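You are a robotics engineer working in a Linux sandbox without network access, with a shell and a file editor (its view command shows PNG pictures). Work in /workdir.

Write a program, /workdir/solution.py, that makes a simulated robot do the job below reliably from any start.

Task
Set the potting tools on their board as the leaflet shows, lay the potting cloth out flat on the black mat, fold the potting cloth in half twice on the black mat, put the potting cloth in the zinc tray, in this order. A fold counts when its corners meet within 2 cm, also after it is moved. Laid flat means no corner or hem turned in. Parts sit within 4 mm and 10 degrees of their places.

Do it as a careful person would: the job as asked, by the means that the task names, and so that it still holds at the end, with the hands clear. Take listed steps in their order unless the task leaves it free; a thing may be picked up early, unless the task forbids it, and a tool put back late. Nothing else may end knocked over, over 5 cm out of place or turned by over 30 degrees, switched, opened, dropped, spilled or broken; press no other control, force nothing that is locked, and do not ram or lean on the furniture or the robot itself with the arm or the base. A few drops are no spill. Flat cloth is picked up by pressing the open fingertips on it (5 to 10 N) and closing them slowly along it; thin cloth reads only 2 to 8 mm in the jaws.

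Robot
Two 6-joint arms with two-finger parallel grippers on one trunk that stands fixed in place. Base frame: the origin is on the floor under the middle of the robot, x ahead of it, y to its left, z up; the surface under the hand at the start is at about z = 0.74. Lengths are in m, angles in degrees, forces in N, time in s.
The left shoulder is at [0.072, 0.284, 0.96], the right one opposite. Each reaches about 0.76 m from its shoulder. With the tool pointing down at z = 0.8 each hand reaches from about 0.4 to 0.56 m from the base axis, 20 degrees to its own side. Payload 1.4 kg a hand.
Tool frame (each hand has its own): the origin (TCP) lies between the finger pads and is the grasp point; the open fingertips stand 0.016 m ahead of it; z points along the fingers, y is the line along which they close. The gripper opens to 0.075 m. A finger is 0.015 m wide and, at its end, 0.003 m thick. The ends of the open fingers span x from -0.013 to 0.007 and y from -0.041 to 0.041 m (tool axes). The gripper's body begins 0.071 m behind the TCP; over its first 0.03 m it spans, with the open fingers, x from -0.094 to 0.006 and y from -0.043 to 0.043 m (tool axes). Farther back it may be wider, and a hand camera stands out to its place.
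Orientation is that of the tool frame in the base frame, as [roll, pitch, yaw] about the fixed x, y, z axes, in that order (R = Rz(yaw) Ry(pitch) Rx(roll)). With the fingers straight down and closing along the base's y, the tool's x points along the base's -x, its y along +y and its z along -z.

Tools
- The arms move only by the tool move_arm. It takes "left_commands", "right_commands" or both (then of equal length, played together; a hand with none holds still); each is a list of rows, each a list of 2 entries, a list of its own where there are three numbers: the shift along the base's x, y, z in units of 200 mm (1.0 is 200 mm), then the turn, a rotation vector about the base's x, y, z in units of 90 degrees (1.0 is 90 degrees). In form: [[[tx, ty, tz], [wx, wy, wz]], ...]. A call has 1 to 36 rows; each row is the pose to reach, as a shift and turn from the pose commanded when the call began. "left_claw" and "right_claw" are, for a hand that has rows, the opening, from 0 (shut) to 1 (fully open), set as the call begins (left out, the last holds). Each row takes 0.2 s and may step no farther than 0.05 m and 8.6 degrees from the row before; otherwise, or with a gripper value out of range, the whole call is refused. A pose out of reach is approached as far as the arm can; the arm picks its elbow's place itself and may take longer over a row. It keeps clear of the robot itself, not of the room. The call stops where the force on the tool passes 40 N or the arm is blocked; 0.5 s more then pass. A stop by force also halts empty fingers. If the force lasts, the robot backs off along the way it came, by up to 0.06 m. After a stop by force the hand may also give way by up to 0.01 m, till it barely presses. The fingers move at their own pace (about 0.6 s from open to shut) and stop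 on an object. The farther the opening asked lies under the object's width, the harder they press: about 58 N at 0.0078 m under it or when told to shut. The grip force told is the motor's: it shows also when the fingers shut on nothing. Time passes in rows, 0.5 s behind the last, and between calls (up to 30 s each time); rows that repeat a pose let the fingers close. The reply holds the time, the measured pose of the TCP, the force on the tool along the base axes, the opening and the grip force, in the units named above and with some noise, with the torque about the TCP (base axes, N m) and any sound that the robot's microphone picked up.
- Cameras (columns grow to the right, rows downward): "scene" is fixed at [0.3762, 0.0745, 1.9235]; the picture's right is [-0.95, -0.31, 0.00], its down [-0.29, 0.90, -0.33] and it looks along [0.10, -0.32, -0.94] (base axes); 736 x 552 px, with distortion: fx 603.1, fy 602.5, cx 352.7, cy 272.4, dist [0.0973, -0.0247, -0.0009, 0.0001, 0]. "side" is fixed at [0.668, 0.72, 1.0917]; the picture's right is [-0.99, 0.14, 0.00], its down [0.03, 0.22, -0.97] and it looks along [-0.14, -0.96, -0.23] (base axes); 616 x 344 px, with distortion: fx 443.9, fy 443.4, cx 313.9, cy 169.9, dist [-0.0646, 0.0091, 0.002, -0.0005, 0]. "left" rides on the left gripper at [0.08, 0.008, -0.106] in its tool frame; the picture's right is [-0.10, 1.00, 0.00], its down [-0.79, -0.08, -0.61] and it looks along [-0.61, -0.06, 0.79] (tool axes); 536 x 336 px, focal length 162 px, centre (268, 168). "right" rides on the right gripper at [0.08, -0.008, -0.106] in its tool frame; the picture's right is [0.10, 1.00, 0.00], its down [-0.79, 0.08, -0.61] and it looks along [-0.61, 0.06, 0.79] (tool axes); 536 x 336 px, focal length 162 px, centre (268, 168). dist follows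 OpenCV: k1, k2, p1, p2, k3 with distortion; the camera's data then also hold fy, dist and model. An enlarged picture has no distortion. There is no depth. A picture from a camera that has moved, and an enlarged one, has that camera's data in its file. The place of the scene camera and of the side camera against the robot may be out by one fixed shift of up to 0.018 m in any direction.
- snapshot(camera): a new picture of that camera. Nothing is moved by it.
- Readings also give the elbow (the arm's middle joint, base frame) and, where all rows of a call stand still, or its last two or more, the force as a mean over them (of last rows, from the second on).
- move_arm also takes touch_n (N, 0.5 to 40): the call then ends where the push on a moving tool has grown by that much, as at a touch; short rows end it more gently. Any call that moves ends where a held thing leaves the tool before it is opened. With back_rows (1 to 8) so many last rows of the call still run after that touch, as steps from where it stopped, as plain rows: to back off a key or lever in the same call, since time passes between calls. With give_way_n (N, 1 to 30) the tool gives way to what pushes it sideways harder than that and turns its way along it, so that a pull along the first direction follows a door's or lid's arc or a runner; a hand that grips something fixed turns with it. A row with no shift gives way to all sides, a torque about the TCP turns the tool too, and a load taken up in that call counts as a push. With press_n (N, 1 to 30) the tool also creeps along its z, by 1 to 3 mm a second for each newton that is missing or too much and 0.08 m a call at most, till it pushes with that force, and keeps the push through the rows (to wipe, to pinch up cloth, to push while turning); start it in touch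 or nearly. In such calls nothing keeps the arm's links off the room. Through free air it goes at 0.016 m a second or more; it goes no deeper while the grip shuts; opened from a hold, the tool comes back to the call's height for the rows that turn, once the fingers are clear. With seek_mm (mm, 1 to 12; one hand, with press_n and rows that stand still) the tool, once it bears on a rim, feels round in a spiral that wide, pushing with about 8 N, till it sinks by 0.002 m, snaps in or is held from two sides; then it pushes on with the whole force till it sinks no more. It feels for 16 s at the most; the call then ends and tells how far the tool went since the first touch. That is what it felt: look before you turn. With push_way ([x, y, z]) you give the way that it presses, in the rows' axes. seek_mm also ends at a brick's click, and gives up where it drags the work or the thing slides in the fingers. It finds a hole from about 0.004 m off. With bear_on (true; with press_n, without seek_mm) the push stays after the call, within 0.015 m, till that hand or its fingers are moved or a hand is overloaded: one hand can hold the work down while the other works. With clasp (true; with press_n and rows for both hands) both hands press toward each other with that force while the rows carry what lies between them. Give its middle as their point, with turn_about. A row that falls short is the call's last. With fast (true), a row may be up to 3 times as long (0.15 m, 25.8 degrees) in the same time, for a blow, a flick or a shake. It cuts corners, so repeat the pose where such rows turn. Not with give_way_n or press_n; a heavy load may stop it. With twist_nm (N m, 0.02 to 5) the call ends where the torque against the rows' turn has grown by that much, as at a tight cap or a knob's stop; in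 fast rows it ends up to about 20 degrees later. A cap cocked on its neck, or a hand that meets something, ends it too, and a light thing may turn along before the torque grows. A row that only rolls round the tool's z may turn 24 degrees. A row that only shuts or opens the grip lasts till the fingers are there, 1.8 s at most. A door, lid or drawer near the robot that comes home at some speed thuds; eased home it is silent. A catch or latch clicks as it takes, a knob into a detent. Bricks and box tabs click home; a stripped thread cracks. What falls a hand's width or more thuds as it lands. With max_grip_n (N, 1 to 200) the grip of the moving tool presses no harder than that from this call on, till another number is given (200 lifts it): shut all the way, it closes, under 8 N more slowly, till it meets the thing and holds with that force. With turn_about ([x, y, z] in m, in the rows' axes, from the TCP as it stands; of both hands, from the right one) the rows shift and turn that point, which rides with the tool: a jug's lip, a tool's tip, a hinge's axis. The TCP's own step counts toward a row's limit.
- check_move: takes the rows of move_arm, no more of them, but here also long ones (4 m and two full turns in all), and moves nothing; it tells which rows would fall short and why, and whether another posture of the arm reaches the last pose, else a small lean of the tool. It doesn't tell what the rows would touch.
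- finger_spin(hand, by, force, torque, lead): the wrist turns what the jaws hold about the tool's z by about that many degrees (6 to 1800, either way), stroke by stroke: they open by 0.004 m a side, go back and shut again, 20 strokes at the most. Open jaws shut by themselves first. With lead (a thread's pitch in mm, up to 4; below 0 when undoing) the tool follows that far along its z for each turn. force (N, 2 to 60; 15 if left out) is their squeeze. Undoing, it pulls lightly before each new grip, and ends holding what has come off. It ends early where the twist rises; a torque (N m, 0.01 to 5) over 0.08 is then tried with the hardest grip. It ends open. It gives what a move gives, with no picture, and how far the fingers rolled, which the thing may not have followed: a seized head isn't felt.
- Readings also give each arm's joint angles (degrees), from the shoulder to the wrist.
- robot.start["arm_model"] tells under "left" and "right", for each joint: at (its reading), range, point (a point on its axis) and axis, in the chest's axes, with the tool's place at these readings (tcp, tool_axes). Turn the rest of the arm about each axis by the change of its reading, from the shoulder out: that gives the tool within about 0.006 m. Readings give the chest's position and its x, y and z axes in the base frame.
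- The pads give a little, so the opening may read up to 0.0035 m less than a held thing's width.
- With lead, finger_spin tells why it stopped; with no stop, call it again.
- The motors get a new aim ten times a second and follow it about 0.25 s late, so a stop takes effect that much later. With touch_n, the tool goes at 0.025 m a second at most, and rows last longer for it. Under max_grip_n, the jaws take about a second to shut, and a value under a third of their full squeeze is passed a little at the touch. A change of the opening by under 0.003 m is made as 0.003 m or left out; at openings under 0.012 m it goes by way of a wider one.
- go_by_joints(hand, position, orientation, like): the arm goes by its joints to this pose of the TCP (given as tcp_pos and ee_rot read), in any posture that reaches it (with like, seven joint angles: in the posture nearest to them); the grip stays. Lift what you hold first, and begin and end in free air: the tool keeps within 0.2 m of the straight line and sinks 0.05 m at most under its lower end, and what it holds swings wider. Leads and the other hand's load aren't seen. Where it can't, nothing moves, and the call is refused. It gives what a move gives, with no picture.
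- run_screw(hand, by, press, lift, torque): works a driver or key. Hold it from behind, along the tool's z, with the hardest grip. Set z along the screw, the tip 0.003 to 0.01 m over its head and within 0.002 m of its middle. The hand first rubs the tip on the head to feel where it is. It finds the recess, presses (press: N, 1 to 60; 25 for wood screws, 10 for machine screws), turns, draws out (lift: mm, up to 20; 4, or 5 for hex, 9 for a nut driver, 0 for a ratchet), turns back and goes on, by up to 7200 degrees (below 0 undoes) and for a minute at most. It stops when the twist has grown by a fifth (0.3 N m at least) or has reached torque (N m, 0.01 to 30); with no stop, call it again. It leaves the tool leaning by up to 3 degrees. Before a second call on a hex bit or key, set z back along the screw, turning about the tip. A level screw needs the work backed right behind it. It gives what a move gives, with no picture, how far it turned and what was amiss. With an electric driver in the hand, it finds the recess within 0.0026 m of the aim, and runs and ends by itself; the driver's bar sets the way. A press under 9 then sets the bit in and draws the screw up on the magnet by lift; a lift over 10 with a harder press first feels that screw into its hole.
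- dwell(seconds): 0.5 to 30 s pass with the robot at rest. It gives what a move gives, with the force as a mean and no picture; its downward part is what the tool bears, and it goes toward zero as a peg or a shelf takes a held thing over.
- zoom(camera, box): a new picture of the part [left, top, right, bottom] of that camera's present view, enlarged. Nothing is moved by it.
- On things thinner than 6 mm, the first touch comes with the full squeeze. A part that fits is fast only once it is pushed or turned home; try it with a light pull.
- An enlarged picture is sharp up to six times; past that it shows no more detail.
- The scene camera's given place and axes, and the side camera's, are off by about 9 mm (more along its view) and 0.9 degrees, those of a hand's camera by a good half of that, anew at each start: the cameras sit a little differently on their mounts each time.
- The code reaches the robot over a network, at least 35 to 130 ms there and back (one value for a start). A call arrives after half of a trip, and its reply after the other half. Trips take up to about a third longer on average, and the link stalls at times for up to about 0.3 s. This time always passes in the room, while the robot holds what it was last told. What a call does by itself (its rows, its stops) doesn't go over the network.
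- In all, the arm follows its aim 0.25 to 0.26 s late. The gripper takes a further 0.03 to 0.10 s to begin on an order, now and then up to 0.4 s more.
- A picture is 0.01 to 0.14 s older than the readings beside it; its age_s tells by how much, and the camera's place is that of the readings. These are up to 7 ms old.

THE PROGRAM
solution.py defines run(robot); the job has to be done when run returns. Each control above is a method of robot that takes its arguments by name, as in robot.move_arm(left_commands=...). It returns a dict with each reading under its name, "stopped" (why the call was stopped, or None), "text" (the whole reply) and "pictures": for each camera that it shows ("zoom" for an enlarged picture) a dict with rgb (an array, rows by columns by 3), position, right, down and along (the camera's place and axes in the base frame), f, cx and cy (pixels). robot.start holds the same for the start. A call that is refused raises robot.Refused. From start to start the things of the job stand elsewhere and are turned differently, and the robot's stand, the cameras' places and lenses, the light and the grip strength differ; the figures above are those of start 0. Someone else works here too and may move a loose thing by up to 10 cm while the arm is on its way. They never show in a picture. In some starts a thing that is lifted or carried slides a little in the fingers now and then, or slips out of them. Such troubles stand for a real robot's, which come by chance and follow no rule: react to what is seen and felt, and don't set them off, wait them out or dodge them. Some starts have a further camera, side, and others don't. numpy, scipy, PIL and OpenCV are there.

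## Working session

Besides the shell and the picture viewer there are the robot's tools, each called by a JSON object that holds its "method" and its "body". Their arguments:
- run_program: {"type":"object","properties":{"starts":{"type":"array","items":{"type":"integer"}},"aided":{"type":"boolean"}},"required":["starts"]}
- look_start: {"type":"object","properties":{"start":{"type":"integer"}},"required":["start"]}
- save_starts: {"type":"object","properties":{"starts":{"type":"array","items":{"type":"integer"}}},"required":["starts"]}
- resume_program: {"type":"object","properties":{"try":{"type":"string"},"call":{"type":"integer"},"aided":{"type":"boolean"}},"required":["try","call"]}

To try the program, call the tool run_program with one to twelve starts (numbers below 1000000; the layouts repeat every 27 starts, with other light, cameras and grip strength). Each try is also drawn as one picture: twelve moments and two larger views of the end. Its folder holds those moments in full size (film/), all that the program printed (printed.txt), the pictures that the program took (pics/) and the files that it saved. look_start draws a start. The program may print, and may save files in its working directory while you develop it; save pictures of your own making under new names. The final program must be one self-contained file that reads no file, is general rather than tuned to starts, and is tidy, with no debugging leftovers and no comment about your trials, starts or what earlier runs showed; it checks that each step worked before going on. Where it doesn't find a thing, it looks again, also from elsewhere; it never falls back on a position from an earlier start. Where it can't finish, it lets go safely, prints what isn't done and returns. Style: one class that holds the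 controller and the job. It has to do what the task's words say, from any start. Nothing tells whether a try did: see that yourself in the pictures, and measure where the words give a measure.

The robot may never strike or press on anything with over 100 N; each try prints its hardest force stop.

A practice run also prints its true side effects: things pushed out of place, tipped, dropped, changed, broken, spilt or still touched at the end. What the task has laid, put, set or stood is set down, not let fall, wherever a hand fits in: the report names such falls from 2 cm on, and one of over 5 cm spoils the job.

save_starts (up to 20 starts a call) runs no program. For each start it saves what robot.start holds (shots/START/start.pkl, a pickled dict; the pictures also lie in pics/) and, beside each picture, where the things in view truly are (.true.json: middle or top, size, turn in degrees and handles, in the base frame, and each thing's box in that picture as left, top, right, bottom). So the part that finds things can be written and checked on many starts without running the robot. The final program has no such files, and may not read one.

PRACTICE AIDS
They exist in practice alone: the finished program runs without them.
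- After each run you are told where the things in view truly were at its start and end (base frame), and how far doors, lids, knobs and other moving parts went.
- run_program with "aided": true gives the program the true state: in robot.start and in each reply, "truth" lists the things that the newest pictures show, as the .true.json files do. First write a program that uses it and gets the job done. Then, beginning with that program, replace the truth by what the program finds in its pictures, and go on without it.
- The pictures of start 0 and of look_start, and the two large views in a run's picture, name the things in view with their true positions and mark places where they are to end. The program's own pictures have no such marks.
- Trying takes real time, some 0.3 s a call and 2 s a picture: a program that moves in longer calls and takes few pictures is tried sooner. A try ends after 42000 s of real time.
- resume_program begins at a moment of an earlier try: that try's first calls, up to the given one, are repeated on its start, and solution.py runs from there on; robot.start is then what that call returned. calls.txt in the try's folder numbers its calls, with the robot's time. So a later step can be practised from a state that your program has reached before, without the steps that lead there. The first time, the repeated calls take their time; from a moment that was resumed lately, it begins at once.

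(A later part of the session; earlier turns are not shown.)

```bash
cd /workdir && sed -n 1,290p src/p_cloth.py
```

```text
    # ------------------------------------------------------------ handling the cloth

    def look_at_cloth(self, name="scene", near=None, half=0.36):
        """The cloth as a camera shows it round the mat or round a place, or None."""
        grid = lift_to(plan_points(self.mat[:2, 3] if near is None else near, half), MAT_Z + 0.002)
        cam = self.zoom_on(name, grid[::len(grid) - 1, ::len(grid) - 1].reshape(-1, 3))
        hidden = cam.covered.astype(np.uint8)
        paint_hull(hidden, cam, apply(self.board, box_corners([0, 0, -0.01], [*BOARD_HALF + 0.003, 0.011])))
        for part in [s for parts in self.item_solids().values() for s in parts]:
            paint_hull(hidden, cam, apply(part.T, box_corners([0, 0, 0], part.half + part.radius * np.array([1, 1, 0]))))
        pixels = project(cam, grid)
        tones, unknown = sample(cam.tones, pixels), (sample(hidden, pixels) > 0) | ~in_view(cam, pixels)
        unknown[[0, -1]] = unknown[:, [0, -1]] = True
        x, y, _ = np.moveaxis(apply(inverse(self.table_frame()), grid), 2, 0)
        unknown |= (x < -MAT_HALF[0] - 0.012) | (np.abs(y) > TABLE_END) | ((x > LEAFLET_FOOT[0]) & (y > LEAFLET_FOOT[1]))
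        on_mat = (np.abs(apply(inverse(self.mat), grid)[..., :2]) < MAT_HALF).all(2)
        bare = on_mat & ~unknown & (tones[..., 0] - tones[..., 1] < 0.13)
        if bare.sum() > 2000:
            tones[..., :2] -= np.median(tones[bare], 0)[:2] - 0.02
        view = cloth_view(grid[0, 0, :2], tones, unknown, near)
        if view: view.rgb = sample(cam.rgb, pixels); view.tones = tones; view.unk = unknown  # DEV
        return view

    def pinch_options(self, hand, point, along, gap, play=0.2, moves=(), height=MAT_Z, tilt=(0, 0, 0)):
        """Tool poses that set both fingertips on the mat, closing about along a heading, and can go on by these moves; and their costs."""
        options = [(off, hand_axes(along + off + side, lean)) for off in np.unique([-play, 0, play])
                   for side in (-math.pi / 2, math.pi / 2) for lean in np.radians(np.arange(-28, 41, 4))]
        T = tip_poses(turn(tilt) @ np.array([R for _, R in options]), lift_to(point, height))
        slack, room = self.pose_quality(hand, T, gap, skip=("table", OTHER[hand]))
        for move in [pose(p=0.05 * UP), *moves]:
            slack = np.minimum(slack, self.angles_for(hand, move @ T)[1])
        return T, (3 * np.abs([off for off, _ in options]) + 4 * (1 + T[:, 2, 2]) + 4 * np.maximum(0.25 - slack, 0)
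                   + 60 * np.maximum(0.025 - room, 0) + 50 * ((slack < 0.03) | (room < 0.006)))

    def pinch_pair(self, points, along, gap, play=0.0):
        """Poses for both hands to pinch at their points side by side, and their cost."""
        (A, a), (B, b) = (self.pinch_options(h, points[h], along[h], gap, play) for h in HANDS)
        i, k = np.unravel_index(np.argsort(a[:, None] + b, axis=None)[:1300], (len(a), len(b)))
        cost = a[i] + b[k]
        if cost[0] < 50:
            cost += 2 * crowding(self.arms_apart({"left": A[i], "right": B[k]}, gap))
        return {"left": A[i[cost.argmin()]], "right": B[k[cost.argmin()]]}, float(cost.min())

    def work_jaws(self, hands, gap, rows=1, **options):
        """Sets the opening while the arms keep their aim."""
        call = {}
        for h in hands:
            call[h + "_commands"], call[h + "_claw"] = [[[0, 0, 0], [0, 0, 0]]] * rows, min(1.0, gap / FULL_GAP)
        self.reading = self.robot.move_arm(**call, **options)
        for h in hands:
            self.aim_lost[h] = bool(self.aim_lost[h] or self.reading["stopped"] or "press_n" in options)

    def push(self, hands, force):
        """Options of a move that keep the fingertips pressed straight down."""
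        return {"press_n": force, "push_way": unit(sum(unit(give(h, self.motor_angles(h))[1]) for h in hands)).tolist()}

    def touch_down(self, poses, gap, force, within=0.01):
        """Sets the open fingertips on the cloth, this near their places along the closing line, and presses; tells whether they got there."""
        aims = dict(poses)
        for _ in range(3):
            if self.follow({h: [shifted(T, z * UP) for z in (0.027, 0.02, 0.014)] for h, T in aims.items()}, 0.025):
                return False
            if max(self.settle(h, shifted(T, 0.014 * UP), 0.0015, 2) for h, T in aims.items()) > 0.015:
                return False
            self.follow({h: [shifted(T, 0.001 * UP)] for h, T in aims.items()}, 0.006, free=False, still=1)
            misses = {h: (self.tip(h) - apply(poses[h], FINGERTIP)) * [1, 1, 0] for h in aims}
            aims = {h: shifted(T, -0.7 * misses[h]) for h, T in aims.items() if abs(misses[h] @ T[:3, 1]) > within}
            if not aims:
                break
            log('   again', {h: np.round(misses[h] * 1e3, 1) for h in aims})  # DEV
        self.press(poses, gap, force)
        return True

    def press(self, poses, gap, force):
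        """Presses down the fingertips that stand at these poses."""
        self.trail = [{h: self.tip(h) for h in poses}]  # DEV
        angles = {h: self.angles_for(h, shifted(self.where(h), np.clip(T[2, 3] - 0.001 - self.where(h)[2, 3], -0.004, 0) * UP))[0] for h, T in poses.items()}
        self.play({h: [q + force * give(h, q)[0]] for h, q in angles.items()})
        self.work_jaws(poses, gap, 2, **self.push(poses, force))
        self.trail.append({h: self.tip(h) for h in poses})  # DEV

    def gather(self, hands):
        """Shuts the pressing fingers slowly along the cloth."""
        for grip in (6, 25):
            self.work_jaws(hands, 0, max_grip_n=grip, **self.push(hands, PINCH_FORCE))

    def pinch(self, poses, gap, lift=0.025, within=0.01):
        """Pinches the cloth up with one or both hands; tells whether they hold it."""
        if not self.touch_down(poses, gap, PINCH_FORCE, within):
            return False
        self.gather(poses)
        self.trail.append({h: self.tip(h) for h in poses})  # DEV
        if lift:
            self.follow({h: [shifted(self.where(h), lift * UP)] for h in poses}, 0.015)
        for h, T in poses.items(): log('   pinch', h, 'lean', round(np.degrees(np.arccos(-T[2, 2]))), self.gap(h), np.round((np.array([t[h] for t in self.trail]) - apply(T, FINGERTIP)) * 1e3).astype(int).tolist())  # DEV
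        return all(map(self.holds_cloth, poses))

    def stroke(self, hand, T, by, gap, swing=0.0):
        """Presses the fingertips on the cloth and draws it along the mat, turning it as well; they go on by what they still lack."""
        if self.travel(hand, shifted(T, 0.05 * UP), gap, still=0) or not self.touch_down({hand: T}, gap, 3):
            return
        axes, start, by = self.where(hand)[:3, :3], self.tip(hand), lift_to(by, 0.0)
        self.aim[hand], done, wanted = self.motor_angles(hand), np.zeros(4), np.r_[by - min(0.006, norm(by)) * unit(by), swing]
        for _ in range(3):
            count = math.ceil(max(norm((wanted - done)[:3]) / 0.01 + 0.4, abs(wanted[3] - done[3]) / 0.07))
            steps = np.linspace(done, wanted, count + 1)[1:]
            path = tip_poses(np.array([turn(angle * UP) @ axes for angle in steps[:, 3]]), start + steps[:, :3])
            stopped, rest = self.play({hand: list(self.angles_for(hand, path)[0])}, **self.push([hand], 3)), start + by - self.tip(hand)
            self.trail.append({hand: self.tip(hand)})  # DEV
            if stopped or rest @ unit(by) < 0.007:
                break
            done, wanted = wanted, wanted + np.r_[0.9 * rest[:2], 0, 0]
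        self.follow({hand: [shifted(self.where(hand), 0.05 * UP)]}, 0.02, still=0)
        log('   stroke', hand, np.round(by * 1e3), round(np.degrees(swing)), np.round((np.array([t[hand] for t in self.trail[1:]]) - apply(T, FINGERTIP)) * 1e3).astype(int).tolist())  # DEV

    def holds_cloth(self, hand):
        return ONE_LAYER < self.gap(hand) < 0.03

    def cloth_shift(self, hand, view, point):
        """How far the cloth round a point lies from where a view showed it, as a hand's camera sees it; None if it is not that cloth."""
        near = self.look_at_cloth(hand, point, 0.06)
        if near is None:
            return None
        known = (near.unknown == 0).astype(np.float32)
        wider = plan_sample(view, view.red, plan_points(point, 0.082))
        scores = np.nan_to_num(cv2.matchTemplate(wider, near.red, cv2.TM_CCOEFF_NORMED, mask=known), posinf=0, neginf=0)
        scores = cv2.resize(scores, None, fx=4, fy=4, interpolation=cv2.INTER_CUBIC)
        shift = 0.022 - ((np.array(cv2.minMaxLoc(scores)[3]) + 0.5) / 4 - 0.5) * PLAN_STEP
        log('   shift', hand, np.round(shift * 1e3, 1), '%.2f' % scores.max(), 'known %.2f' % known.mean()); dev_near(self, near, view, point)  # DEV
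        return shift if scores.max() > 0.6 and np.abs(shift).max() < 0.021 else None

    def let_go(self, hands, gap=0.04):
        self.work_jaws(hands, gap)
        self.follow({h: [shifted(self.where(h), 0.07 * UP)] for h in hands}, 0.025, still=0)

    def stretch(self, longest):
        """Draws the hands apart until the cloth between them is taut; gives the length that it has between them."""
        poses = {h: self.where(h) for h in HANDS}
        span = self.tip("left") - self.tip("right")
        wanted = reached = norm(span)
        while wanted < longest and wanted - reached < 0.02 and all(map(self.holds_cloth, HANDS)):
            wanted += 0.03
            self.follow({h: [shifted(poses[h], SIDE[h] * unit(span) * (wanted - norm(span)) / 2)] for h in HANDS}, 0.02, free=False)
            reached = norm(self.tip("left") - self.tip("right"))
        log('   stretch %.3f -> %.3f %.3f' % (norm(span), wanted, reached), self.gap('left'), self.gap('right'))  # DEV
        return reached - 0.6 * (wanted - reached)

    # ------------------------------------------------------------ laying the cloth down

    def ground_costs(self):
        """Maps of the places round the mat: how unfit each is for the cloth, and the room that a hand and a hem have there."""
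        grid = box_grid(self.mat[:2, 3], (0.6, 0.6), 0.01, MAT_Z + 0.008)
        parts = self.furniture()
        tall = [s for group in self.item_solids().values() for s in group if s.half[2] > 0.015]

        def away(solids, z=0.0):
            return np.min([distance_to(s, grid + z * UP) for s in solids] + [np.ones(len(grid))], 0)

        def within(distance, margin):
            return np.clip(1 - distance / margin, 0, 1)

        off_mat, tray = distance_to(solid(self.mat, (*MAT_HALF, 0.1)), grid), [solid(self.tray, (*TRAY_HALF, TRAY_RIM))]
        platform = away([solid(pose(p=PLATFORM[0]), PLATFORM[1] + [0, 0, 0.1])])
        front = apply(inverse(self.table_frame()), grid)[:, 0] + MAT_HALF[0] + 0.012
        cost = (np.clip(off_mat / 0.015 + 0.5, 0, 1) + 8 * np.maximum(off_mat, 0) + 6 * within(away(tray), 0.015)
                + 15 * within(away(parts["board"]), 0.02) + 15 * within(away(tall), 0.06) + 6 * within(platform, 0.02)
                + 6 * within(away(parts["leaflet"], 0.03), 0.02) + 4 * within(front, 0.01))
        room = np.min([away(tray + parts["board"]), away(tall) - 0.03, platform - 0.02, front + 0.01], 0)
        free = np.min([away(tray + parts["board"]), away(tall) - 0.03, away(parts["leaflet"], 0.03), front + 0.045], 0)
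        return NS(origin=grid[0, :2], cost=cost.reshape(121, 121), room=room.reshape(121, 121), free=free.reshape(121, 121))

    def lay_options(self, hands, span, outline, drag, central=False):
        """Places to lay the cloth, best first. The hands end a span apart; outline(s) is the cloth's half width s behind them."""
        ground, (behind, widths) = self.ground_costs(), np.array(outline).T
        s = np.linspace(behind[0], behind[-1], 13)
        shape = np.array([(-b, w * k) for b, w in zip(s, np.interp(s, behind, widths)) for k in np.linspace(-1, 1, 13)])
        trail = shape[-13:] - [drag, 0]
        middles = box_grid(self.mat[:2, 3], (0.15, 0.15), 0.01)[:, :2]
        options = []
        for way in heading(self.mat[:, 0]) + np.radians(np.arange(0, 360, 10)):
            m = direction(way)
            axes, fronts = np.array([m, across(m)]), middles + m * behind[-1] / 2
            aim = self.mat[:2, 3] + 0.015 * m if central else [self.mat[0, 3] - 0.02, 0.0]
            common = (map_value(ground, ground.cost, fronts[:, None] + shape @ axes).mean(1)
                      + 0.04 * map_value(ground, ground.cost, fronts[:, None] + trail @ axes).mean(1)
                      + 0.3 * np.abs(middles - aim).sum(1))
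            for side in (1, -1) if len(hands) == 2 else (0,):
                if side * m[0] < -0.2:
                    continue
                cost, ends = common + abs(side) * (1 - side * m[0]) * (0.5 - 0.4 * side * m[0]), {}
                for h in hands:
                    ends[h] = fronts + side * SIDE[h] * across(m) * span / 2
                    last, first = (np.linalg.norm(p - SHOULDER[h][:2], axis=1) for p in (ends[h], ends[h] - m * behind[-1]))
                    cost = cost + (4 * np.maximum(last - 0.63, 0) + 20 * np.maximum(last - 0.68, 0) + 6 * np.maximum(0.2 - last, 0)
                                   + 3 * np.maximum(first - 0.63, 0) + 20 * np.maximum(first - 0.72, 0) + 6 * np.maximum(0.19 - first, 0)
                                   + 12 * np.maximum(0.03 - map_value(ground, ground.room, ends[h]), 0))
                k = cost.argmin()
                options.append(NS(cost=float(cost[k]), way=m, side=side, ends={h: ends[h][k] for h in hands}))
        return sorted(options, key=lambda o: o.cost)

    def lay_down(self, options, length, grips):
        """Trails the hanging cloth of this length onto the mat at the first place that the arms can serve; gives that place."""
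        starts, platform = {h: self.where(h) for h in grips}, solid(pose(p=PLATFORM[0]), PLATFORM[1] + [0, 0, 1])
        for option, drag in [(o, d) for o in options[:4] for d in (0.07, 0.035, 0.0)] + [(o, 0.0) for o in options[4:12]]:
            steps = [(-length - drag - 0.015, length + 0.035, 0, 0), (-length - drag + 0.125, length - 0.04, 0, 0), *LANDING]
            routes, axes, aside = {}, {}, across(option.way)
            for h, grip in grips.items():
                upright = turn(UP * (heading(-option.way) - grip.inward)) @ grip.pose[:3, :3]
                routes[h] = [lift_to(option.ends[h] + s * option.way + pull * option.side * SIDE[h] * aside, MAT_Z + z) for s, z, pull, _ in steps]
                axes[h] = [turn(-tilt * lift_to(aside, 0.0)) @ upright for *_, tilt in steps]
            if any(distance_to(platform, route[0]) < 0.025 for route in routes.values()):
                continue
            plans, cost = self.plan_routes(starts, routes, axes)
            if cost < 50 and self.passable(plans):
                log('   lay', 'way %.0f' % np.degrees(heading(option.way)), 'cost %.2f %.1f' % (option.cost, cost), 'drag', drag, 'len %.2f' % length, list(option.ends.values()))  # DEV
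                self.follow(plans, 0.03, free=False)
                return option
            if cost < 50: log('   impassable')  # DEV
        return None

    # ------------------------------------------------------------ spreading the cloth

    def reach_for(self, hand, spots, fetching):
        """How hard it is for a hand to pinch each spot, and where: one that is too far off has to be stroked nearer first, at that cost."""
        count, ground = len(spots.hem), self.ground_costs()
        efforts = [self.pinch_options(hand, spots.points[k], heading(spots.along[k]), PINCH_GAP)[1].min() for k in np.arange(1, count + 1, 3) % count]
        efforts, handy = np.repeat(efforts, 3)[:count], ground.origin + 0.01 * np.argwhere((ground.room > 0.05) & (ground.cost < 2))
        handy = np.vstack([handy[np.linalg.norm(handy - SHOULDER[hand][:2], axis=1) < EASY_REACH], SHOULDER[hand][:2]])
        excess, nearest = cKDTree(handy).query(spots.points)
        away = np.min([np.linalg.norm(spots.points - SHOULDER[h][:2], axis=1) for h in HANDS], 0)
        fetched = (efforts >= 50) & (excess > 0.01) & (excess < 0.16) & (away < 0.67)
        return np.where(fetched, fetching + 40 * excess, efforts), np.where(fetched[:, None], handy[nearest], spots.points)

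    def choose_grips(self, view, trailing, rng, noise, fetching, both):
        """The two spots of the outline that are most worth holding, by their hands in the order to take them; or else one spot."""
        def grip(hand, k, T):
            return NS(spot=spots.points[k], point=places[hand][k], along=spots.along[k], hem=spots.hem[k], pose=T)

        spots, worth, places = edge_spots(view), {}, {}
        liking = ndimage.gaussian_filter1d(rng.normal(0, 5 * noise, len(spots.hem)), 7, mode="wrap")
        liking += np.clip(3 * (spots.points - view.middle) @ trailing, -0.25, 0.1)
        for hand in HANDS:
            efforts, places[hand] = self.reach_for(hand, spots, fetching)
            worth[hand] = spots.worth + liking - 0.15 * efforts
        span = places["left"][:, None] - places["right"]
        score = (worth["left"][:, None] + worth["right"] + hold_worth(spots)
                 + np.interp(span[..., 1] / (np.linalg.norm(span, axis=2) + 1e-9), [-0.5, -0.3, 1.0], [-50, -0.6, 0]))
        best, near = NS(score=-1.5, grips=None), np.linalg.norm(spots.points[:, None] - spots.points, axis=2) < 0.025
        for _ in range(25 * both):
            i, k = np.unravel_index(score.argmax(), score.shape)
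            if score[i, k] < best.score:
                break
            pair = {"left": i, "right": k}
            poses, cost = self.pinch_pair({h: places[h][pair[h]] for h in HANDS}, {h: heading(spots.along[pair[h]]) for h in HANDS}, PINCH_GAP, 0.2)
            approaches = {h: np.array([shifted(poses[h], max(SIDE[h] * z, 0) * UP) for z in (-0.14, -0.07, 0, 0.07, 0.14)]) for h in HANDS}
            cramped = crowding(self.arms_apart(approaches, PINCH_GAP))
            barred = {"right": cramped[:2].max(), "left": cramped[3:].max()}
            rating = score[i, k] - 0.3 * cramped[2] - 0.02 * min(barred.values()) - 0.005 * max(barred.values())
            if cost < 50 and rating > best.score:
                best = NS(score=rating, grips={h: grip(h, pair[h], poses[h])
                                               for h in sorted(HANDS, key=lambda h: -spots.hem[pair[h]] - 0.1 * barred[h])})
                best.text = 'score %.2f worth %.1f %.1f hold %.1f len %.3f dir %d cost %.1f fetch %s' % (score[i, k], spots.worth[i], spots.worth[k], hold_worth(spots)[i, k], norm(spots.points[i] - spots.points[k]), np.degrees(heading(span[i, k])), cost, [int(1e3 * norm(g.point - g.spot)) for g in best.grips.values()])  # DEV
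            score[np.ix_(near[i], near[k])] = -math.inf
        if best.grips:
            log('   pair', best.text)  # DEV
            return best.grips
        hand = max(HANDS, key=lambda h: worth[h].max())
        k = worth[hand].argmax()
        poses, costs = self.pinch_options(hand, places[hand][k], heading(spots.along[k]), PINCH_GAP)
        return {hand: grip(hand, k, poses[costs.argmin()])} if costs.min() < 50 else None

    def grip_anew(self, hand, grip, camera, berth):
        """The grip at about the same place as a camera shows the cloth now, so much farther from the other arm if it is near; or None."""
        view = self.look_at_cloth(camera, grip.point, 0.13)
        if view is None:
            return None
        spots = edge_spots(view)
        off = np.linalg.norm(spots.points - grip.point, axis=1)
        k = np.argmax(spots.worth - (off / 0.03) ** 2 + spots.along @ grip.along)
        T, cost = self.pinch_options(hand, spots.points[k], heading(spots.along[k]), PINCH_GAP)
        apart = self.arms_apart({hand: T, OTHER[hand]: self.where(OTHER[hand])[None]}, PINCH_GAP)
        cost += 3 * (3 - (T[:, :3, :3] * grip.pose[:3, :3]).sum((1, 2))) + crowding(apart) + np.minimum(crowding(apart - berth), 20)
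        log('   moved', hand, camera, np.round((spots.points[k] - grip.point) * 1e3), 'hem %.1f worth %.1f cost %.1f' % (spots.hem[k], spots.worth[k], cost.min()))  # DEV
        if off[k] > 0.045 or spots.worth[k] < -1.5 or cost.min() >= 50:
            return None
        return NS(spot=grip.spot, point=spots.points[k], along=spots.along[k], hem=spots.hem[k], pose=T[cost.argmin()])

    def take_edge(self, hand, grip):
        """Looks at a spot of the edge once more and pinches it; gives the grip that holds, or None."""
```

```bash
cd /workdir && grep -n "def dev_ridge" -A12 exp/plib.py | cut -c1-260; grep -h -A1 "^   ridge" runs/088_start*/dev.txt runs/089*/dev.txt | grep hems; ls runs/089_start152/ | grep "v_03[2-5]"; grep -n -B12 -A4 "ridge left 0.0132" runs/088_start112/dev.txt | cut -c1-200; awk '$2>1655 && $2<1712' runs/089_start152/calls.txt | tr '\n' ';'
```

```text
24:def dev_ridge(j,view,place,shifts):
25-    ref=keepv(j,view,'ref');C0=np.array(j.flat_truth);g=place.grip
26-    for h in HANDS:
27-        p=g.middle+SIDE[h]*g.reach*g.u;v=j.look_at_cloth(h,p,.2)
28-        if v: keepv(j,v,'lift',hand=h,T=j.where(h),ref=ref,point=p,way=place.way,shift=shifts[h],u=g.u)
29-    log('   hems moved',np.round((true_corners(j)-C0)[:,:2]@place.way*1e3))
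30-def folded_view(j,tag,near=None):
31-    j.park();j.track_furniture(j.picture('scene'));v=j.look_at_cloth('scene',near);w=j.look_at_cloth('scene',v.middle,.24 if v.share>.35 else .16)
32-    log('FOLD',keepv(j,w,tag),'share %.3f'%w.share,pairs(j),'top',(tcloth(j) or {}).get('top_z'),'t %.0f n %d'%(j.reading['clock'],j.robot.n));return w
33-def offset(j): return j.mat[:2,3]-np.array(j.robot.truth['black mat']['top'][:2]) if 'black mat' in j.robot.truth else np.zeros(2)
34-def tpose(j,n):
35-    t=j.robot.truth.get(n);return t and (np.round(np.array(t['centre'][:2])*1e3).tolist(),t['yaw'])
36-def guarded(f,*a):
--
93:def dev_ridge(j,view,place,shifts):
94-    if tcloth(j): j.robot.snapshot(camera='left');log('   hems moved',np.round((true_corners(j)-j.flat_truth)[j.order or slice(4),:2]@place.way*1e3),[j.gap(h) for h in HANDS])
95-def dev_rises(j,c,r):
96-    C=true_corners(j) if tcloth(j) else None
97-    log('   rises',np.round(r*1e3),C is not None and [round(C[np.linalg.norm(C[:,:2]+offset(j)-p,axis=1).argmin(),2]*1e3-742) for p in c],np.round(c[:,0],2))
98-def dev_scoop(j,h):
99-    c=j.zoom_on(h,j.tip(h)+np.array([[x,y,z] for x in(-.05,.05) for y in(-.05,.05) for z in(-.01,.02)]));Image.fromarray(c.rgb).save('scoop_%d.png'%j.robot.n);log('    ',pairs(j))
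100-
101-def dev_redo(j): return False
   hems moved [ 21.  22. -15. -16.] [0.0049, 0.0034]
   hems moved [ 21.  20. -18. -20.] [0.004, 0.0032]
   hems moved [ 19.   6.  -2. -18.] [0.0024, 0.002]
   hems moved [ 13.  18. -18. -19.] [0.0136, 0.0032]
   hems moved [ 16.  21. -13. -17.] [0.0046, 0.003]
   hems moved [ 15.  16. -16. -16.] [0.0059, 0.0038]
   hems moved [ 13.  -3.   2. -13.] [0.0026, 0.0034]
   hems moved [ 26.  24. -19. -28.] [0.004, 0.003]
   hems moved [ 16.  19. -14. -17.] [0.0059, 0.0036]
   hems moved [ 16.  18. -15. -16.] [0.0061, 0.0035]
   hems moved [ 14.  15. -17. -18.] [0.0051, 0.0031]
   hems moved [ 17.  17. -14. -15.] [0.0064, 0.0032]
   hems moved [ 29.  16. -19. -19.] [0.0056, 0.0032]
   hems moved [ 20.  20. -14. -17.] [0.005, 0.0028]
   hems moved [ 16.  16. -12. -12.] [0.005, 0.003]
   hems moved [ 18.  17. -31. -32.] [0.0134, 0.0038]
   hems moved [ 17.  17. -16. -17.] [0.0053, 0.003]
   hems moved [ 18.  18. -10. -13.] [0.0046, 0.0035]
   hems moved [ 17.  17. -17. -18.] [0.005, 0.0032]
   hems moved [ 17.  17. -17. -18.] [0.005, 0.0032]
   hems moved [ 17.  19. -16. -34.] [0.004, 0.0059]
v_032_strip.pkl
v_033_near.pkl
v_034_near.pkl
v_035_round.pkl
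366-   stroke left [-28.  11.   0.] 0 [[-2, 0, 3], [-9, 2, 4], [-29, 11, 3]]
367-   board share 0.88 [-0.  -0.1]
368-STRIP 053_strip share 0.509 flaw 13 [375, 193, 380, 188] [5, 14, 5, 1] 19 facing -90 here 4.4/1.9 best 2.2/1.6 swing 0 by [0.023 0.162] {'01': [5, 0, 2], '23': [23, -29, 0]}
369-   stroke left [ 6. 29.  0.] 0 [[-2, 1, 3], [3, 15, 3], [7, 30, 3]]
370-   board share 0.86 [-0.   0.2]
371-STRIP 054_strip share 0.508 flaw 10 [373, 192, 379, 191] [4, 13, 6, 3] 15 facing -96 here 3.8/1.6 best 2.2/1.6 swing 4 by [0.025 0.148] {'01': [6, 0, 2], '23': [21, -32, 0]}
372-CHECKPOINT strip call 1163 clock 1980.8
373-real {'go_by_joints': 138, 'move_arm': 1602, 'snapshot': 70, 'zoom': 85, 'dwell': 4, 'move_armP': 633, 'check_move': 4} cpu 114
374-   fold: grip 81 mid [0.456 0.025] way 171 [0.9 1.4 6.6] tilt [61, 61, 41] [46, 46, 34] open ['left'] {'01': [6, 0, 2], '23': [21, -32, 0]}
375-   shift left [-2.4  1.9] 0.94 known 0.66
376-   shift right [-0.6 -2.4] 0.94 known 0.84
377-   pinch right lean 40 0.0032 [[0, 1, 2], [-1, -1, 1], [-4, 2, 1]]
378:   ridge left 0.0132
379-   ridge left 0.0136
380-   hems moved [ 13.  18. -18. -19.] [0.0136, 0.0032]
381-   board share 0.86 [ 0.1 -0. ]
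382-   pair score 4.27 worth 2.0 2.0 hold 0.5 len 0.243 dir 132 cost 0.7 fetch [0, 0]
1003 1655.3 s zoom;1004 1656.6 s dwell;1005 1669.2 s move_arm;1006 1673.9 s move_arm;1007 1675.2 s move_arm;1008 1675.3 s check_move;1009 1675.3 s zoom;1010 1675.4 s zoom;1011 1677.0 s move_arm;1012 1678.0 s move_arm;1013 1679.3 s move_arm;1014 1680.3 s move_arm;1015 1681.2 s move_arm;1016 1684.6 s move_arm;1017 1686.0 s move_arm;1018 1686.8 s go_by_joints;1019 1688.1 s move_arm;1020 1689.5 s move_arm;1021 1690.4 s move_arm;1022 1691.4 s move_arm;1023 1692.8 s move_arm;1024 1693.7 s move_arm;1025 1695.9 s move_arm;1026 1697.4 s move_arm;1027 1698.4 s move_arm;1028 1699.9 s move_arm;1029 1701.0 s move_arm;1030 1702.4 s move_arm;1031 1702.5 s snapshot;1032 1703.4 s move_arm;1033 1704.6 s move_arm;1034 1709.6 s move_arm;1035 1710.9 s move_arm;1036 1711.0 s snapshot;1037 1711.2 s zoom;
```

```bash
cd /workdir && ls runs/089_start152/pics | grep left.png | sort -n | tail -6;  ls runs/088_start112/pics | grep left.png | sort -n | tail -5; ls runs/089_start160/pics | grep left.png | sort -n | tail -4; sed -n 1,30p src/e_cloth_vision.py | grep -n "GAP\|INSET\|WAD\|FOLD\|RIDGE"; grep -n "RIDGE_GAP\b.*=\|WAD.*=" src/*.py | head
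```

```text
519_left.png
573_left.png
580_left.png
975_left.png
977_left.png
1083_left.png
541_left.png
784_left.png
786_left.png
947_left.png
1236_left.png
1340_left.png
1429_left.png
1431_left.png
1488_left.png
7:STRIPE_INSETS = np.arange(-0.006, 0.0101, 0.002)
9:PINCH_GAP, FOLD_GAP, STROKE_GAP, HEM_INSET = 0.045, 0.05, 0.02, 0.014
10:OPEN_INSET, RIDGE_INSET, RIDGE_GAP = 0.022, 0.082, 0.036
14:HALF_SIDE, RIDGE, EASY_REACH = CLOTH_SIDE / 2, 0.024, 0.52
15:TOW_HEIGHT, TOW_GAP, PINCH_FORCE, WIDE_GAP = 0.035, 0.03, 7, 0.06
18:ONE_LAYER, TWO_LAYERS, WAD = 0.001, 0.00285, 0.009
25:FIRST_FOLD = ((0.24, 0.202, 0, 0), (0.22, 0.182, 0, 0), (0.14, 0.152, 0, 0), (0.105, 0.131, 0, 0), (0.065, 0.096, 0, 0),
27:SECOND_FOLD = ((0.325, 0.208, 0.95, 0.24), (0.32, 0.188, 0.95, 0.24), (0.12, 0.141, 0.95, 0.24), (0.07, 0.094, 0.95, 0.17),
src/e_cloth_vision.py:10:OPEN_INSET, RIDGE_INSET, RIDGE_GAP = 0.022, 0.082, 0.036
src/e_cloth_vision.py:18:ONE_LAYER, TWO_LAYERS, WAD = 0.001, 0.00285, 0.009
src/p_cloth.py:302:            if self.pinch({hand: T}, gap) and (self.gap(hand) < WAD or attempt == 2):
src/q_fold.py:318:        self.travel(hand, shifted(plan.pose, 0.05 * UP), RIDGE_GAP, still=2)
```

```bash
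cd /workdir && python3 - <<'E'
import cv2,numpy as np
fs=['runs/089_start152/pics/1083_left.png','runs/089_start160/pics/1488_left.png']
cv2.imwrite('tmp/m.png',np.hstack([cv2.resize(cv2.imread(f)[40:260,150:390],None,fx=2.6,fy=2.6,interpolation=cv2.INTER_CUBIC) for f in fs]))
E
ls runs/089_start152/pics | sort -n | tail -3
```

```text
1552_zoom.png
1554_scene.json
1554_scene.png
```

View /workdir/tmp/m.png

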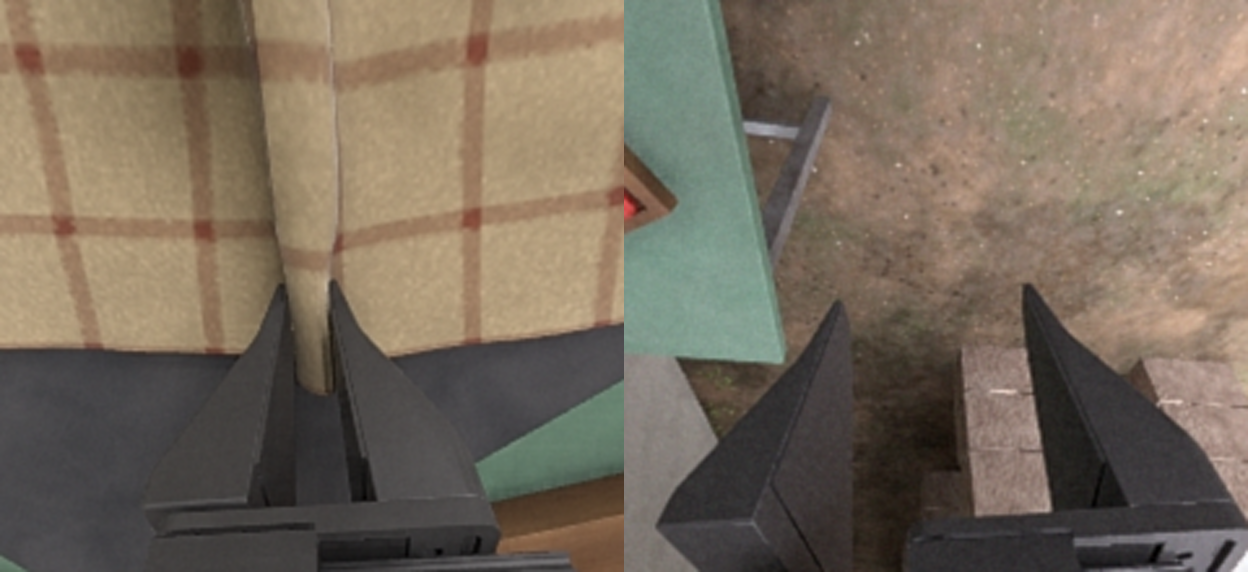

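```bash
cd /workdir && sed -n 290,540p src/p_cloth.py
```

```text
        """Looks at a spot of the edge once more and pinches it; gives the grip that holds, or None."""
        for attempt in range(3):
            seen = self.grip_anew(hand, grip, "scene", 0.015 * attempt)
            if seen is None and not self.travel(hand, shifted(grip.pose, 0.1 * UP), PINCH_GAP):
                seen = self.grip_anew(hand, grip, hand, 0.015 * attempt)
            if seen is None:
                break
            grip, gap = seen, PINCH_GAP + 0.005 * attempt
            T = shifted(grip.pose, lift_to(0.006 * attempt * across(grip.along), 0.0))
            if self.travel(hand, shifted(T, 0.07 * UP), gap, still=0):
                break
            dev_pinch(self, hand, T)  # DEV
            if self.pinch({hand: T}, gap) and (self.gap(hand) < WAD or attempt == 2):
                return grip
            self.let_go([hand], PINCH_GAP)
        return None

    def lay_from_one_hand(self, hand, grip):
        """Draws the cloth over the mat with the one hand that holds it."""
        grip.inward = heading(self.mat[:2, 3] - self.tip(hand)[:2])
        self.carry({hand: [np.r_[(self.tip(hand)[:2] + self.mat[:2, 3]) / 2, max(self.tip(hand)[2], MAT_Z + 0.25)]]})
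        return self.lay_down(self.lay_options([hand], 0.0, [(0.0, 0.03), (0.34, 0.14)], 0.07), 0.36, {hand: grip})

    def lay_from_both_hands(self, view, held, overturn):
        """Lifts the cloth, draws it taut and lays it down; if it can with the side that lay up still up, or else turned over as asked."""
        span, middle = held["left"].spot - held["right"].spot, (held["left"].spot + held["right"].spot) / 2
        body = (view.middle - middle) @ across(unit(span)) * (-1 if overturn else 1)
        width = norm(self.tip("left") - self.tip("right"))
        first = self.lay_options(HANDS, 0.3, [(-0.045, 0.17), (0.33, HALF_SIDE)], 0.07)[0]
        line = first.ends["left"] - first.ends["right"]
        over = (first.ends["left"] + first.ends["right"]) / 2 - 0.18 * first.way
        up = {h: np.r_[self.tip(h)[:2] + 0.3 * (view.middle - middle), MAT_Z + 0.16] for h in HANDS}
        high = {h: np.r_[over + SIDE[h] * unit(line) * max(width, min(width + 0.04, 0.2)) / 2, MAT_Z + 0.41] for h in HANDS}
        swing = turn([0, 0, wrap(heading(line) - heading(span))])
        if not self.carry({h: [up[h], high[h]] for h in HANDS}, {h: [held[h].pose[:3, :3], swing @ held[h].pose[:3, :3]] for h in HANDS}):
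            log('   NO LIFT')  # DEV
            return None
        width = self.stretch(0.47)
        if not all(map(self.holds_cloth, HANDS)):
            return None
        dev_hang(self)  # DEV
        length = float(np.interp(width, [0.2, 0.3, 0.37, 0.43], [0.39, 0.33, 0.315, 0.29]))
        outline = [(-0.02, width / 2 + 0.02), (length, min(width / 2 + 0.05, HALF_SIDE))]
        options = sorted(self.lay_options(HANDS, width, outline, 0.07, 0.32 < width < 0.38), key=lambda o: o.cost + 1.0 * (o.side * body < -0.04))
        log('   flip', round(body, 3), options[0].side)  # DEV
        for side in (options[0].side, -options[0].side):
            for h in HANDS:
                held[h].inward = heading(span) + side * math.pi / 2
            laid = self.lay_down([o for o in options if o.side == side], length, held)
            if laid:
                return laid
        return None

    def put_down(self, gap=0.04):
        """Brings whatever cloth the hands still hold down to the mat, and lets go."""
        hands = [h for h in HANDS if self.gap(h) < 0.03 and not self.parked(h)]
        for _ in range(3):
            high = [h for h in hands if self.holds_cloth(h) and self.tip(h)[2] > MAT_Z + 0.03]
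            if high:
                inward = self.mat[:2, 3] - np.mean([self.tip(h)[:2] for h in high], 0)
                log('   put down', high)  # DEV
                any(self.carry({h: [np.r_[self.tip(h)[:2] + s * inward, MAT_Z + 0.015]] for h in high}, free=False) for s in (0.7, 1.0, 0.3, 0.0))
        if hands:
            self.let_go(hands, gap)

    def fetch_edge(self, grips):
        """Strokes a spot that is to be held but lies too far off nearer; tells whether it did."""
        return any(norm(grip.point - grip.spot) > 0 and self.draw_cloth(grip.spot + 0.008 * across(grip.along), grip.point - grip.spot, gap=0.035)
                   for grip in grips.values())

    def spread_once(self, view, grips, overturn):
        """Takes the cloth by its edge, with both hands or one, and lays it down anew; gives the way that its free side trails."""
        held = {}
        for hand in grips:
            grip = self.take_edge(hand, grips[hand])
            if grip is not None:
                held[hand] = grip
                if len(held) < len(grips):
                    self.carry({hand: [self.tip(hand) + lift_to(0.015 * unit(grips[OTHER[hand]].point - grip.point), 0.0)]}, still=0)
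        laid = self.lay_from_both_hands(view, held, overturn) if len(held) == 2 else None
        holding = [h for h in held if self.holds_cloth(h)]
        if len(holding) == 1 and (self.tip(holding[0])[2] > MAT_Z + 0.08 or view.share < 0.5 or len(grips) == 1):
            self.work_jaws([OTHER[holding[0]]], PINCH_GAP)
            self.park([OTHER[holding[0]]])
            laid = self.lay_from_one_hand(holding[0], held[holding[0]])
        self.put_down()
        return -laid.way if laid else np.zeros(2)

    # ------------------------------------------------------------ smoothing the cloth

    def cloth_in_sight(self):
        """The cloth, wherever it lies on the table, as the scene camera shows it or else a hand's; or None."""
        self.park()
        self.track_furniture(self.picture("scene"))
        looks = [("scene", middle) for middle in (None, *apply(self.table_frame(), [[0, 0.4, 0], [0, -0.4, 0]])[:, :2])]
        for camera, middle in itertools.chain(looks, ((hand, None) for hand in self.lookouts())):
            view = self.look_at_cloth(camera, middle)
            if view is not None and view.share > 0.08:
                cut_off = view.mask[[3, -4]].any() or view.mask[:, [3, -4]].any()
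                return cut_off and self.look_at_cloth(camera, view.middle) or view
        return None

    def crease_trouble(self):
        """For shifts and turns of the outspread cloth from the mat's pose: how hard it is for both hands to pinch a crease there or close by."""
        ticks, costs = (np.linspace(-0.06, 0.06, 7),) * 2 + (np.linspace(-0.2, 0.2, 5),), []
        for *by, swing in itertools.product(*ticks):
            ways = [u for u in map(direction, heading(self.mat[:, 0]) + swing + np.arange(4) * math.pi / 2) if u[1] > 0.3]
            costs.append(min(self.pinch_pair({h: self.mat[:2, 3] + by + SIDE[h] * (HALF_SIDE - HEM_INSET) * u for h in HANDS},
                                             dict.fromkeys(HANDS, heading(across(u))), FOLD_GAP)[1] for u in ways))
        trouble = ndimage.uniform_filter(np.clip(np.reshape(costs, (7, 7, 5)) - 1.2, 0, 3), (3, 3, 1), mode="nearest")
        return interpolate.RegularGridInterpolator(ticks, trouble, bounds_error=False, fill_value=3.0)

    def best_square(self, corners):
        """The corners of the nearest good place on the mat for the outspread cloth."""
        ground, middle = self.ground_costs(), corners.mean(0)
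        yaw = heading(sum(direction(heading(c - middle) - k * math.pi / 2) for k, c in enumerate(corners)))
        middles, options = box_grid(self.mat[:2, 3], (0.08, 0.08), 0.008)[:, :2], []
        for swing in np.radians(np.arange(-44, 45, 4)):
            askew = (yaw + swing - heading(self.mat[:, 0])) % (math.pi / 2) - math.pi / 4
            overhang = np.abs((middles - self.mat[:2, 3]) @ self.mat[:2, :2]).max(1) + HALF_SIDE * (1 + abs(askew)) - MAT_HALF[0]
            cost = (8 * self.footprint_costs(ground, middles, direction(yaw + swing + math.pi / 4), (HALF_SIDE + 0.01,) * 2)
                    + 3 * self.crease_trouble(lift_to(middles - self.mat[:2, 3], askew)) + 50 * np.maximum(overhang, 0)
                    + np.linalg.norm(middles - middle, axis=1) + 0.2 * abs(swing) + 4 * np.maximum(middles[:, 0] - 0.5, 0))
            options.append((cost.min(), middles[cost.argmin()], yaw + swing))
        _, middle, yaw = min(options, key=lambda o: o[0])
        return np.array([middle + CLOTH_SIDE / math.sqrt(2) * direction(yaw + k * math.pi / 2) for k in range(4)])

    def draw_cloth(self, point, by, swing=0.0, gap=STROKE_GAP, height=MAT_Z):
        """Strokes the cloth from a point by a shift and a turn, with the hand that is best for it; tells whether one could."""
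        options, moves = [], [flat_pose(*point + s * by, 0.0, s * swing) @ pose(p=-lift_to(point, 0.0)) for s in (0.5, 1.0)]
        for hand, off in itertools.product(HANDS, (0.0, 0.4, -0.4, 0.8, -0.8, 1.2, -1.2)):
            T, cost = self.pinch_options(hand, point, heading(point - SHOULDER[hand][:2]) + math.pi / 2 + off, gap, 0.0, moves, height)
            _, room = self.pose_quality(hand, np.array(moves) @ T[cost.argmin()], gap, ("table", OTHER[hand]))
            options.append((cost.min() + 0.1 * abs(off) + norm(point - SHOULDER[hand][:2]) + 50 * (room.min() < 0.006), hand, T[cost.argmin()]))
        cost, hand, T = min(options, key=lambda o: o[0])
        if cost < 50:
            self.stroke(hand, T, by, gap, swing)
        return cost < 50

    def unroll(self, state, side, hemmed):
        """Draws the cloth away from a side that is pleated, or rolled under if its hem does not show; tells whether a hand could."""
        a, b, shorts = state.corners[side - 2], state.corners[side - 1], np.maximum(state.short[[side - 3, side - 1]], 0.006)
        ground, out, run = self.ground_costs(), across(unit(a - b)), min((0.015 if hemmed else 0.045) + 1.1 * shorts.max(), 0.135)
        edge, hem = a + (b - a) * (0.2 + 0.6 * shorts[1] / shorts.sum()), np.linspace(a, b, 20)
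        ways = sorted((direction(heading(out) + off) for off in (0.0, 0.25, -0.25)),
                      key=lambda way: self.footprint_costs(ground, (a + b) / 2 - HALF_SIDE * out + run * way, out, (HALF_SIDE,) * 2) - 3 * way @ out)
        strokes = [(edge - inset * out, part * run * way) for part in (1.0, 0.75) for inset in (0.035, 0.06, 0.09, 0.12) for way in ways
                   if map_value(ground, ground.free, hem + (part * run - 0.01) * way).min() > 0]
        return any(map_value(ground, ground.room, point + by) > 0.035 and self.draw_cloth(point, by, gap=WIDE_GAP) for point, by in strokes)

    def draw_corner(self, state, goal, worn):
        """Strokes the corner outward that most needs it, and has been least worn by strokes; gives the wear after that."""
        out = np.array([unit(c - goal.mean(0)) for c in goal])
        hidden = np.maximum(state.missing, np.maximum(state.notches, np.roll(state.notches, 1)))
        short = np.maximum(state.short, 0)
        need = (np.roll(hidden, 2) + 0.5 * hidden + 0.4 * np.maximum(state.slack, 0) + 0.3 * (short + np.roll(short, 1))
                + 0.5 * ((goal - state.corners) * out).sum(1))
        for k in np.argsort(-(need + 0.01) * 0.45 ** worn[state.ranks]):
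            by = goal[k] - state.corners[k] + out[k] * min(0.008 + 1.5 * hidden[k - 2], 0.05)
            outward = float(np.clip(by @ out[k], 0.016, 0.08))
            by = outward * out[k] + np.clip(by @ across(out[k]), -outward, outward) * across(out[k])
            point = state.corners[k] - out[k] * (0.036 + state.missing[k])
            if (state.missing[k] < 0.008 or k == state.missing.argmin()) and self.draw_cloth(point, by):
                return 0.7 * worn + (np.arange(4) == state.ranks[k])
        return worn

    def iron_corner(self, state, k):
        """Sweeps a fingertip outward under a corner that is turned in on top, and presses that flat; tells whether a hand could."""
        out = unit(state.corners[k] - state.middle)
        point, back = state.corners[k] - out * (0.007 + WIDE_GAP / 2), pose(p=lift_to(-out * max(0.065, 2 * state.missing[k] + 0.005), 0.0))
        options = {h: self.pinch_options(h, point, heading(out), WIDE_GAP, 0.5, [back]) for h in HANDS}
        hand = min(HANDS, key=lambda h: options[h][1].min())
        T = options[hand][0][options[hand][1].argmin()]
        T = shifted(T, (lift_to(out, 0.0) - T[:3, 1] * np.sign(T[:2, 1] @ out)) * WIDE_GAP / 2)
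        log('   iron', hand, k, '%.1f' % options[hand][1].min())  # DEV
        if options[hand][1].min() >= 50 or self.travel(hand, shifted(back @ T, 0.05 * UP), WIDE_GAP):
            return False
        for goal, step in ((shifted(back @ T, 0.006 * UP), 0.02), (shifted(T, 0.005 * UP), 0.012)):
            self.follow({hand: [shifted(goal, 0.0015 * UP)]}, step)
            self.settle(hand, goal, 0.002, 2)
        self.follow({hand: [shifted(T, 0.001 * UP)]}, 0.006, free=False)
        self.press({hand: T}, WIDE_GAP, PINCH_FORCE)
        self.let_go([hand], WIDE_GAP)
        return True

    def smooth(self, trailing, strokes):
        """Strokes the cloth outward until it lies square on the mat, or gets no better.

        Gives the last view of it, its state, and whether a side had to be unrolled."""
        worn, ironed, unironed, whole, least, pulls = np.zeros(4), np.zeros(4), np.zeros(4), np.zeros(4, bool), [], 0
        for count in range(strokes + 1):
            view = self.cloth_in_sight()
            state = view and squareness(view, heading(self.mat[:, 0]), whole, unironed)
            if not state or not state.outspread or count == strokes:
                break
            whole[state.ranks] = state.missing < FLAT_FLAW
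            goal, rolled = self.best_square(state.corners), rolled_side(view, state, trailing)
            astray = np.linalg.norm(goal - state.corners, axis=1).max()
            dev_smooth(self, view, state, astray)  # DEV
            least.append(min(least[-1:] + [max(state.flaw, 0.3 * astray)]))
            if state.flaw < FLAT_FLAW + 0.0002 * count and astray < 0.018 + 0.003 * count and self.first_grips(view):
                break
            if rolled and pulls < 4 and self.unroll(state, *rolled):
                pulls, trailing = pulls + 1, unit(state.corners[rolled[0]] - state.corners[rolled[0] - 1])
            elif state.short.max() > 0.05 or (count > 4 and least[-1] > 0.85 * least[-6] and state.flaw > 1.4 * FLAT_FLAW):
                break
            else:
                turned_in = state.missing * (np.roll(worn[state.ranks], 2) + ironed[state.ranks] + (count > 5) > 0.4) * (state.short.max() < 0.025)
                k = turned_in.argmax()
                if turned_in[k] > 2 * FLAT_FLAW and ironed[state.ranks[k]] > 1:
                    break
                if turned_in[k] > FLAT_FLAW and ironed[state.ranks[k]] < 2 and self.iron_corner(state, k):
                    ironed[state.ranks[k]] += 1
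                    unironed[state.ranks[k]] = max(unironed[state.ranks[k]], turned_in[k])
                else:
                    worn = self.draw_corner(state, goal, worn)
        return view, state, pulls > 0

    def lay_flat(self):
        """Lays the cloth out until it lies flat on the mat; gives the view of it, or None.

        A corner or hem that stays turned under can only be ironed out from above, so the cloth is then turned over."""
        rng, trailing, self.heap = np.random.default_rng(int(self.reading["clock"])), np.zeros(2), []
        stalled, widest, turns, tucked, overturn = 0, 0.0, 0, 0, False
        for _ in self.spreads:
            view, state, pulled = self.smooth(trailing, 0 if overturn else 20)
            if view is None:
                continue
            overhang = distance_to(solid(self.mat, (*MAT_HALF, 0.1)), lift_to(state.corners, MAT_Z)).max()
            if state.outspread and state.flaw < FLAT_FLAW * min(1.4 + 0.3 * turns, 2.3) and overhang < 0.04 and self.first_grips(view):
                return view
            tucked = 0 if overturn else tucked + (pulled and view.share > 0.6)
            overturn = tucked > 1 or (not overturn and view.share > 0.93 and state.missing.max() > max(1.4 * FLAT_FLAW, state.short.max()))
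            changed = stalled == 5 or not widest - 0.25 < view.share < min(widest + 0.04, 0.9)
            stalled, widest = (0, view.share) if changed else (stalled + 1, widest)
            for fetching in (3, 8, 50):
                grips = self.choose_grips(view, trailing, rng, 0.03 + 0.07 * stalled, fetching, stalled < 5 or view.share > 0.68)
                dev_round(self, view, grips); overturn and log('   OVERTURN')  # DEV
                if grips and not self.fetch_edge(grips):
                    trailing, turns = self.spread_once(view, grips, overturn), turns + overturn
                    break
                view = self.cloth_in_sight() or view
        return None
```

```bash
cd /workdir && grep -n "def edge_spots" -A48 src/e_cloth_vision.py; sed -n 20,25p src/e_cloth_vision.py; python3 vv.py 6 210 runs/089_start168/v_0*_round.pkl
```

```text
120:def edge_spots(view):
121-    """Places for a pinch, every 6 mm along the outline: how much the edge there looks like a hem, and how near a corner may be."""
122-    P = view.outline
123-    smooth = ndimage.uniform_filter1d(P, 15, axis=0, mode="wrap")[::3]
124-    chords = (np.roll(P, -13, 0) - np.roll(P, 13, 0))[::3]
125-    along = chords / np.linalg.norm(chords, axis=1, keepdims=True)
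126-    ticks, phases, match = np.arange(-0.03, 0.031, 0.002), np.arange(0, STRIPE_PERIOD, 0.002), 0.0
127-    for depths in (np.arange(0.003, 0.036, 0.002), np.arange(0.003, 0.059, 0.002)):
128-        grid = smooth[:, None, None] + ticks[:, None, None] * along[:, None, None] + depths[:, None] * across(along)[:, None, None]
129-        match = match + stripe_match(view, grid, ticks, depths, phases) / 2
130-    hem = np.clip((match - 0.5) / 0.25, 0, 1) * np.clip((np.linalg.norm(chords, axis=1) - 0.046) / 0.004, 0, 1)
131-    points = smooth + across(along) * (HEM_INSET + 0.008 * (1.2 - hem))[:, None]
132-    footing = plan_sample(view, view.depth, points[:, None] + np.array([-0.5, 0.5])[:, None] * PINCH_GAP * along[:, None]).min(1)
133-    seen = plan_sample(view, view.unknown, smooth[None])[0] == 0
134-    by_corners = np.array([max(c.own, 0.5 * c.pointed) * np.interp(np.linalg.norm(points - c.tip, axis=1), *CORNER_WORTH) for c in view.corners] + [0 * hem])
135-    worth = hem + by_corners.max(0) + by_corners.min(0) - 100 * np.maximum(0.009 - footing, 0) - 3 * ~seen
136-    return NS(edge=smooth, points=points, along=along, hem=hem * seen, worth=worth)
137-
138-
139-def hold_worth(spots):
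140-    """For each two spots, what it is worth to hold both. Most if they lie on opposite hems, and a third hem runs close by between them."""
141-    first, count, span = np.arange(len(spots.hem))[:, None], len(spots.hem), spots.points - spots.points[:, None]
142-    length, steps, flaws = np.linalg.norm(span, axis=2) + 1e-9, (first.T - first) % count, np.cumsum(np.tile(1 - spots.hem, 2))
143-    facing = spots.hem[:, None] * np.interp((across(spots.along)[:, None] * span).sum(2) / length, [-0.2, 0.0, 0.7, 0.93, 0.985], [0, 0.3, 0.4, 0.7, 1])
144-    run = SPOT_STEP * steps
145-    close_by = np.interp(SPOT_STEP * (flaws[first + steps] - flaws[first]), [0.1, 0.3], [1, 0]) * np.interp(run - length, [0.12, 0.26], [1, 0])
146-    full_width = np.interp(length, [0.28, 0.3, 0.325, 0.37, 0.41], [-0.25, 0.1, 1, 1, 0])
147-    return (1.5 * facing * facing.T * full_width * (1 + np.maximum(close_by, close_by.T))
148-            + np.interp(length, [0.1, 0.11, 0.17, 0.3, 0.38, 0.43], [-50, -0.3, 0.3, 0.75, 0.75, -0.5]))
149-
150-
151-def hem_corners(view):
152-    """Where the lines along the four sides of a roughly oblong outline meet, anticlockwise."""
153-    P = view.outline
154-    corners = cv2.boxPoints(cv2.minAreaRect((P * 1000).astype(np.float32))) / 1000.0
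155-    corners = corners[np.argsort([heading(c - view.middle) for c in corners])]
156-    for scale in (0.02, 0.012, 0.007, 0.004, 0.003):
157-        lines = []
158-        for a, b in zip(corners, np.roll(corners, -1, 0)):
159-            u = unit(b - a)
160-            along, inward = (P - a) @ u, (P - a) @ across(u)
161-            weight = (np.abs(along - norm(b - a) / 2) < norm(b - a) / 2 - 0.008) / (1 + (inward / scale) ** 2) + 1e-9
162-            slope, offset = np.polyfit(along, inward, 1, w=weight)
163-            lines.append((a + offset * across(u), u + slope * across(u)))
164-        corners = np.array([a + u * (across(v) @ (b - a)) / (across(v) @ u) for (a, u), (b, v) in zip(lines[-1:] + lines, lines)])
165-    return corners
166-
167-
168-def squareness(view, yaw, whole, unironed):
# how far the fingers are tilted ahead. Only when the cloth is taut does the hem in front of the hands come to lie forward.
LANDING = ((-0.09, 0.12, 0.02, 0.45), (-0.01, 0.07, 0.02, 0.45), (0.014, 0.05, 0.02, 0.45), (0.012, 0.03, 0.02, 0.45),
           (0.0, 0.005, 0.02, 0.45), (0.0, 0.005, 0.0, 0.45))
# How the fingertips lay down cloth that hangs from a crease: how far from their last place and how high they are, how far the fingers
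# are tilted toward the trailing cloth, and how the crease slants. Four layers fan out as they hang; a long, slanted drag gathers them.
FIRST_FOLD = ((0.24, 0.202, 0, 0), (0.22, 0.182, 0, 0), (0.14, 0.152, 0, 0), (0.105, 0.131, 0, 0), (0.065, 0.096, 0, 0),
```

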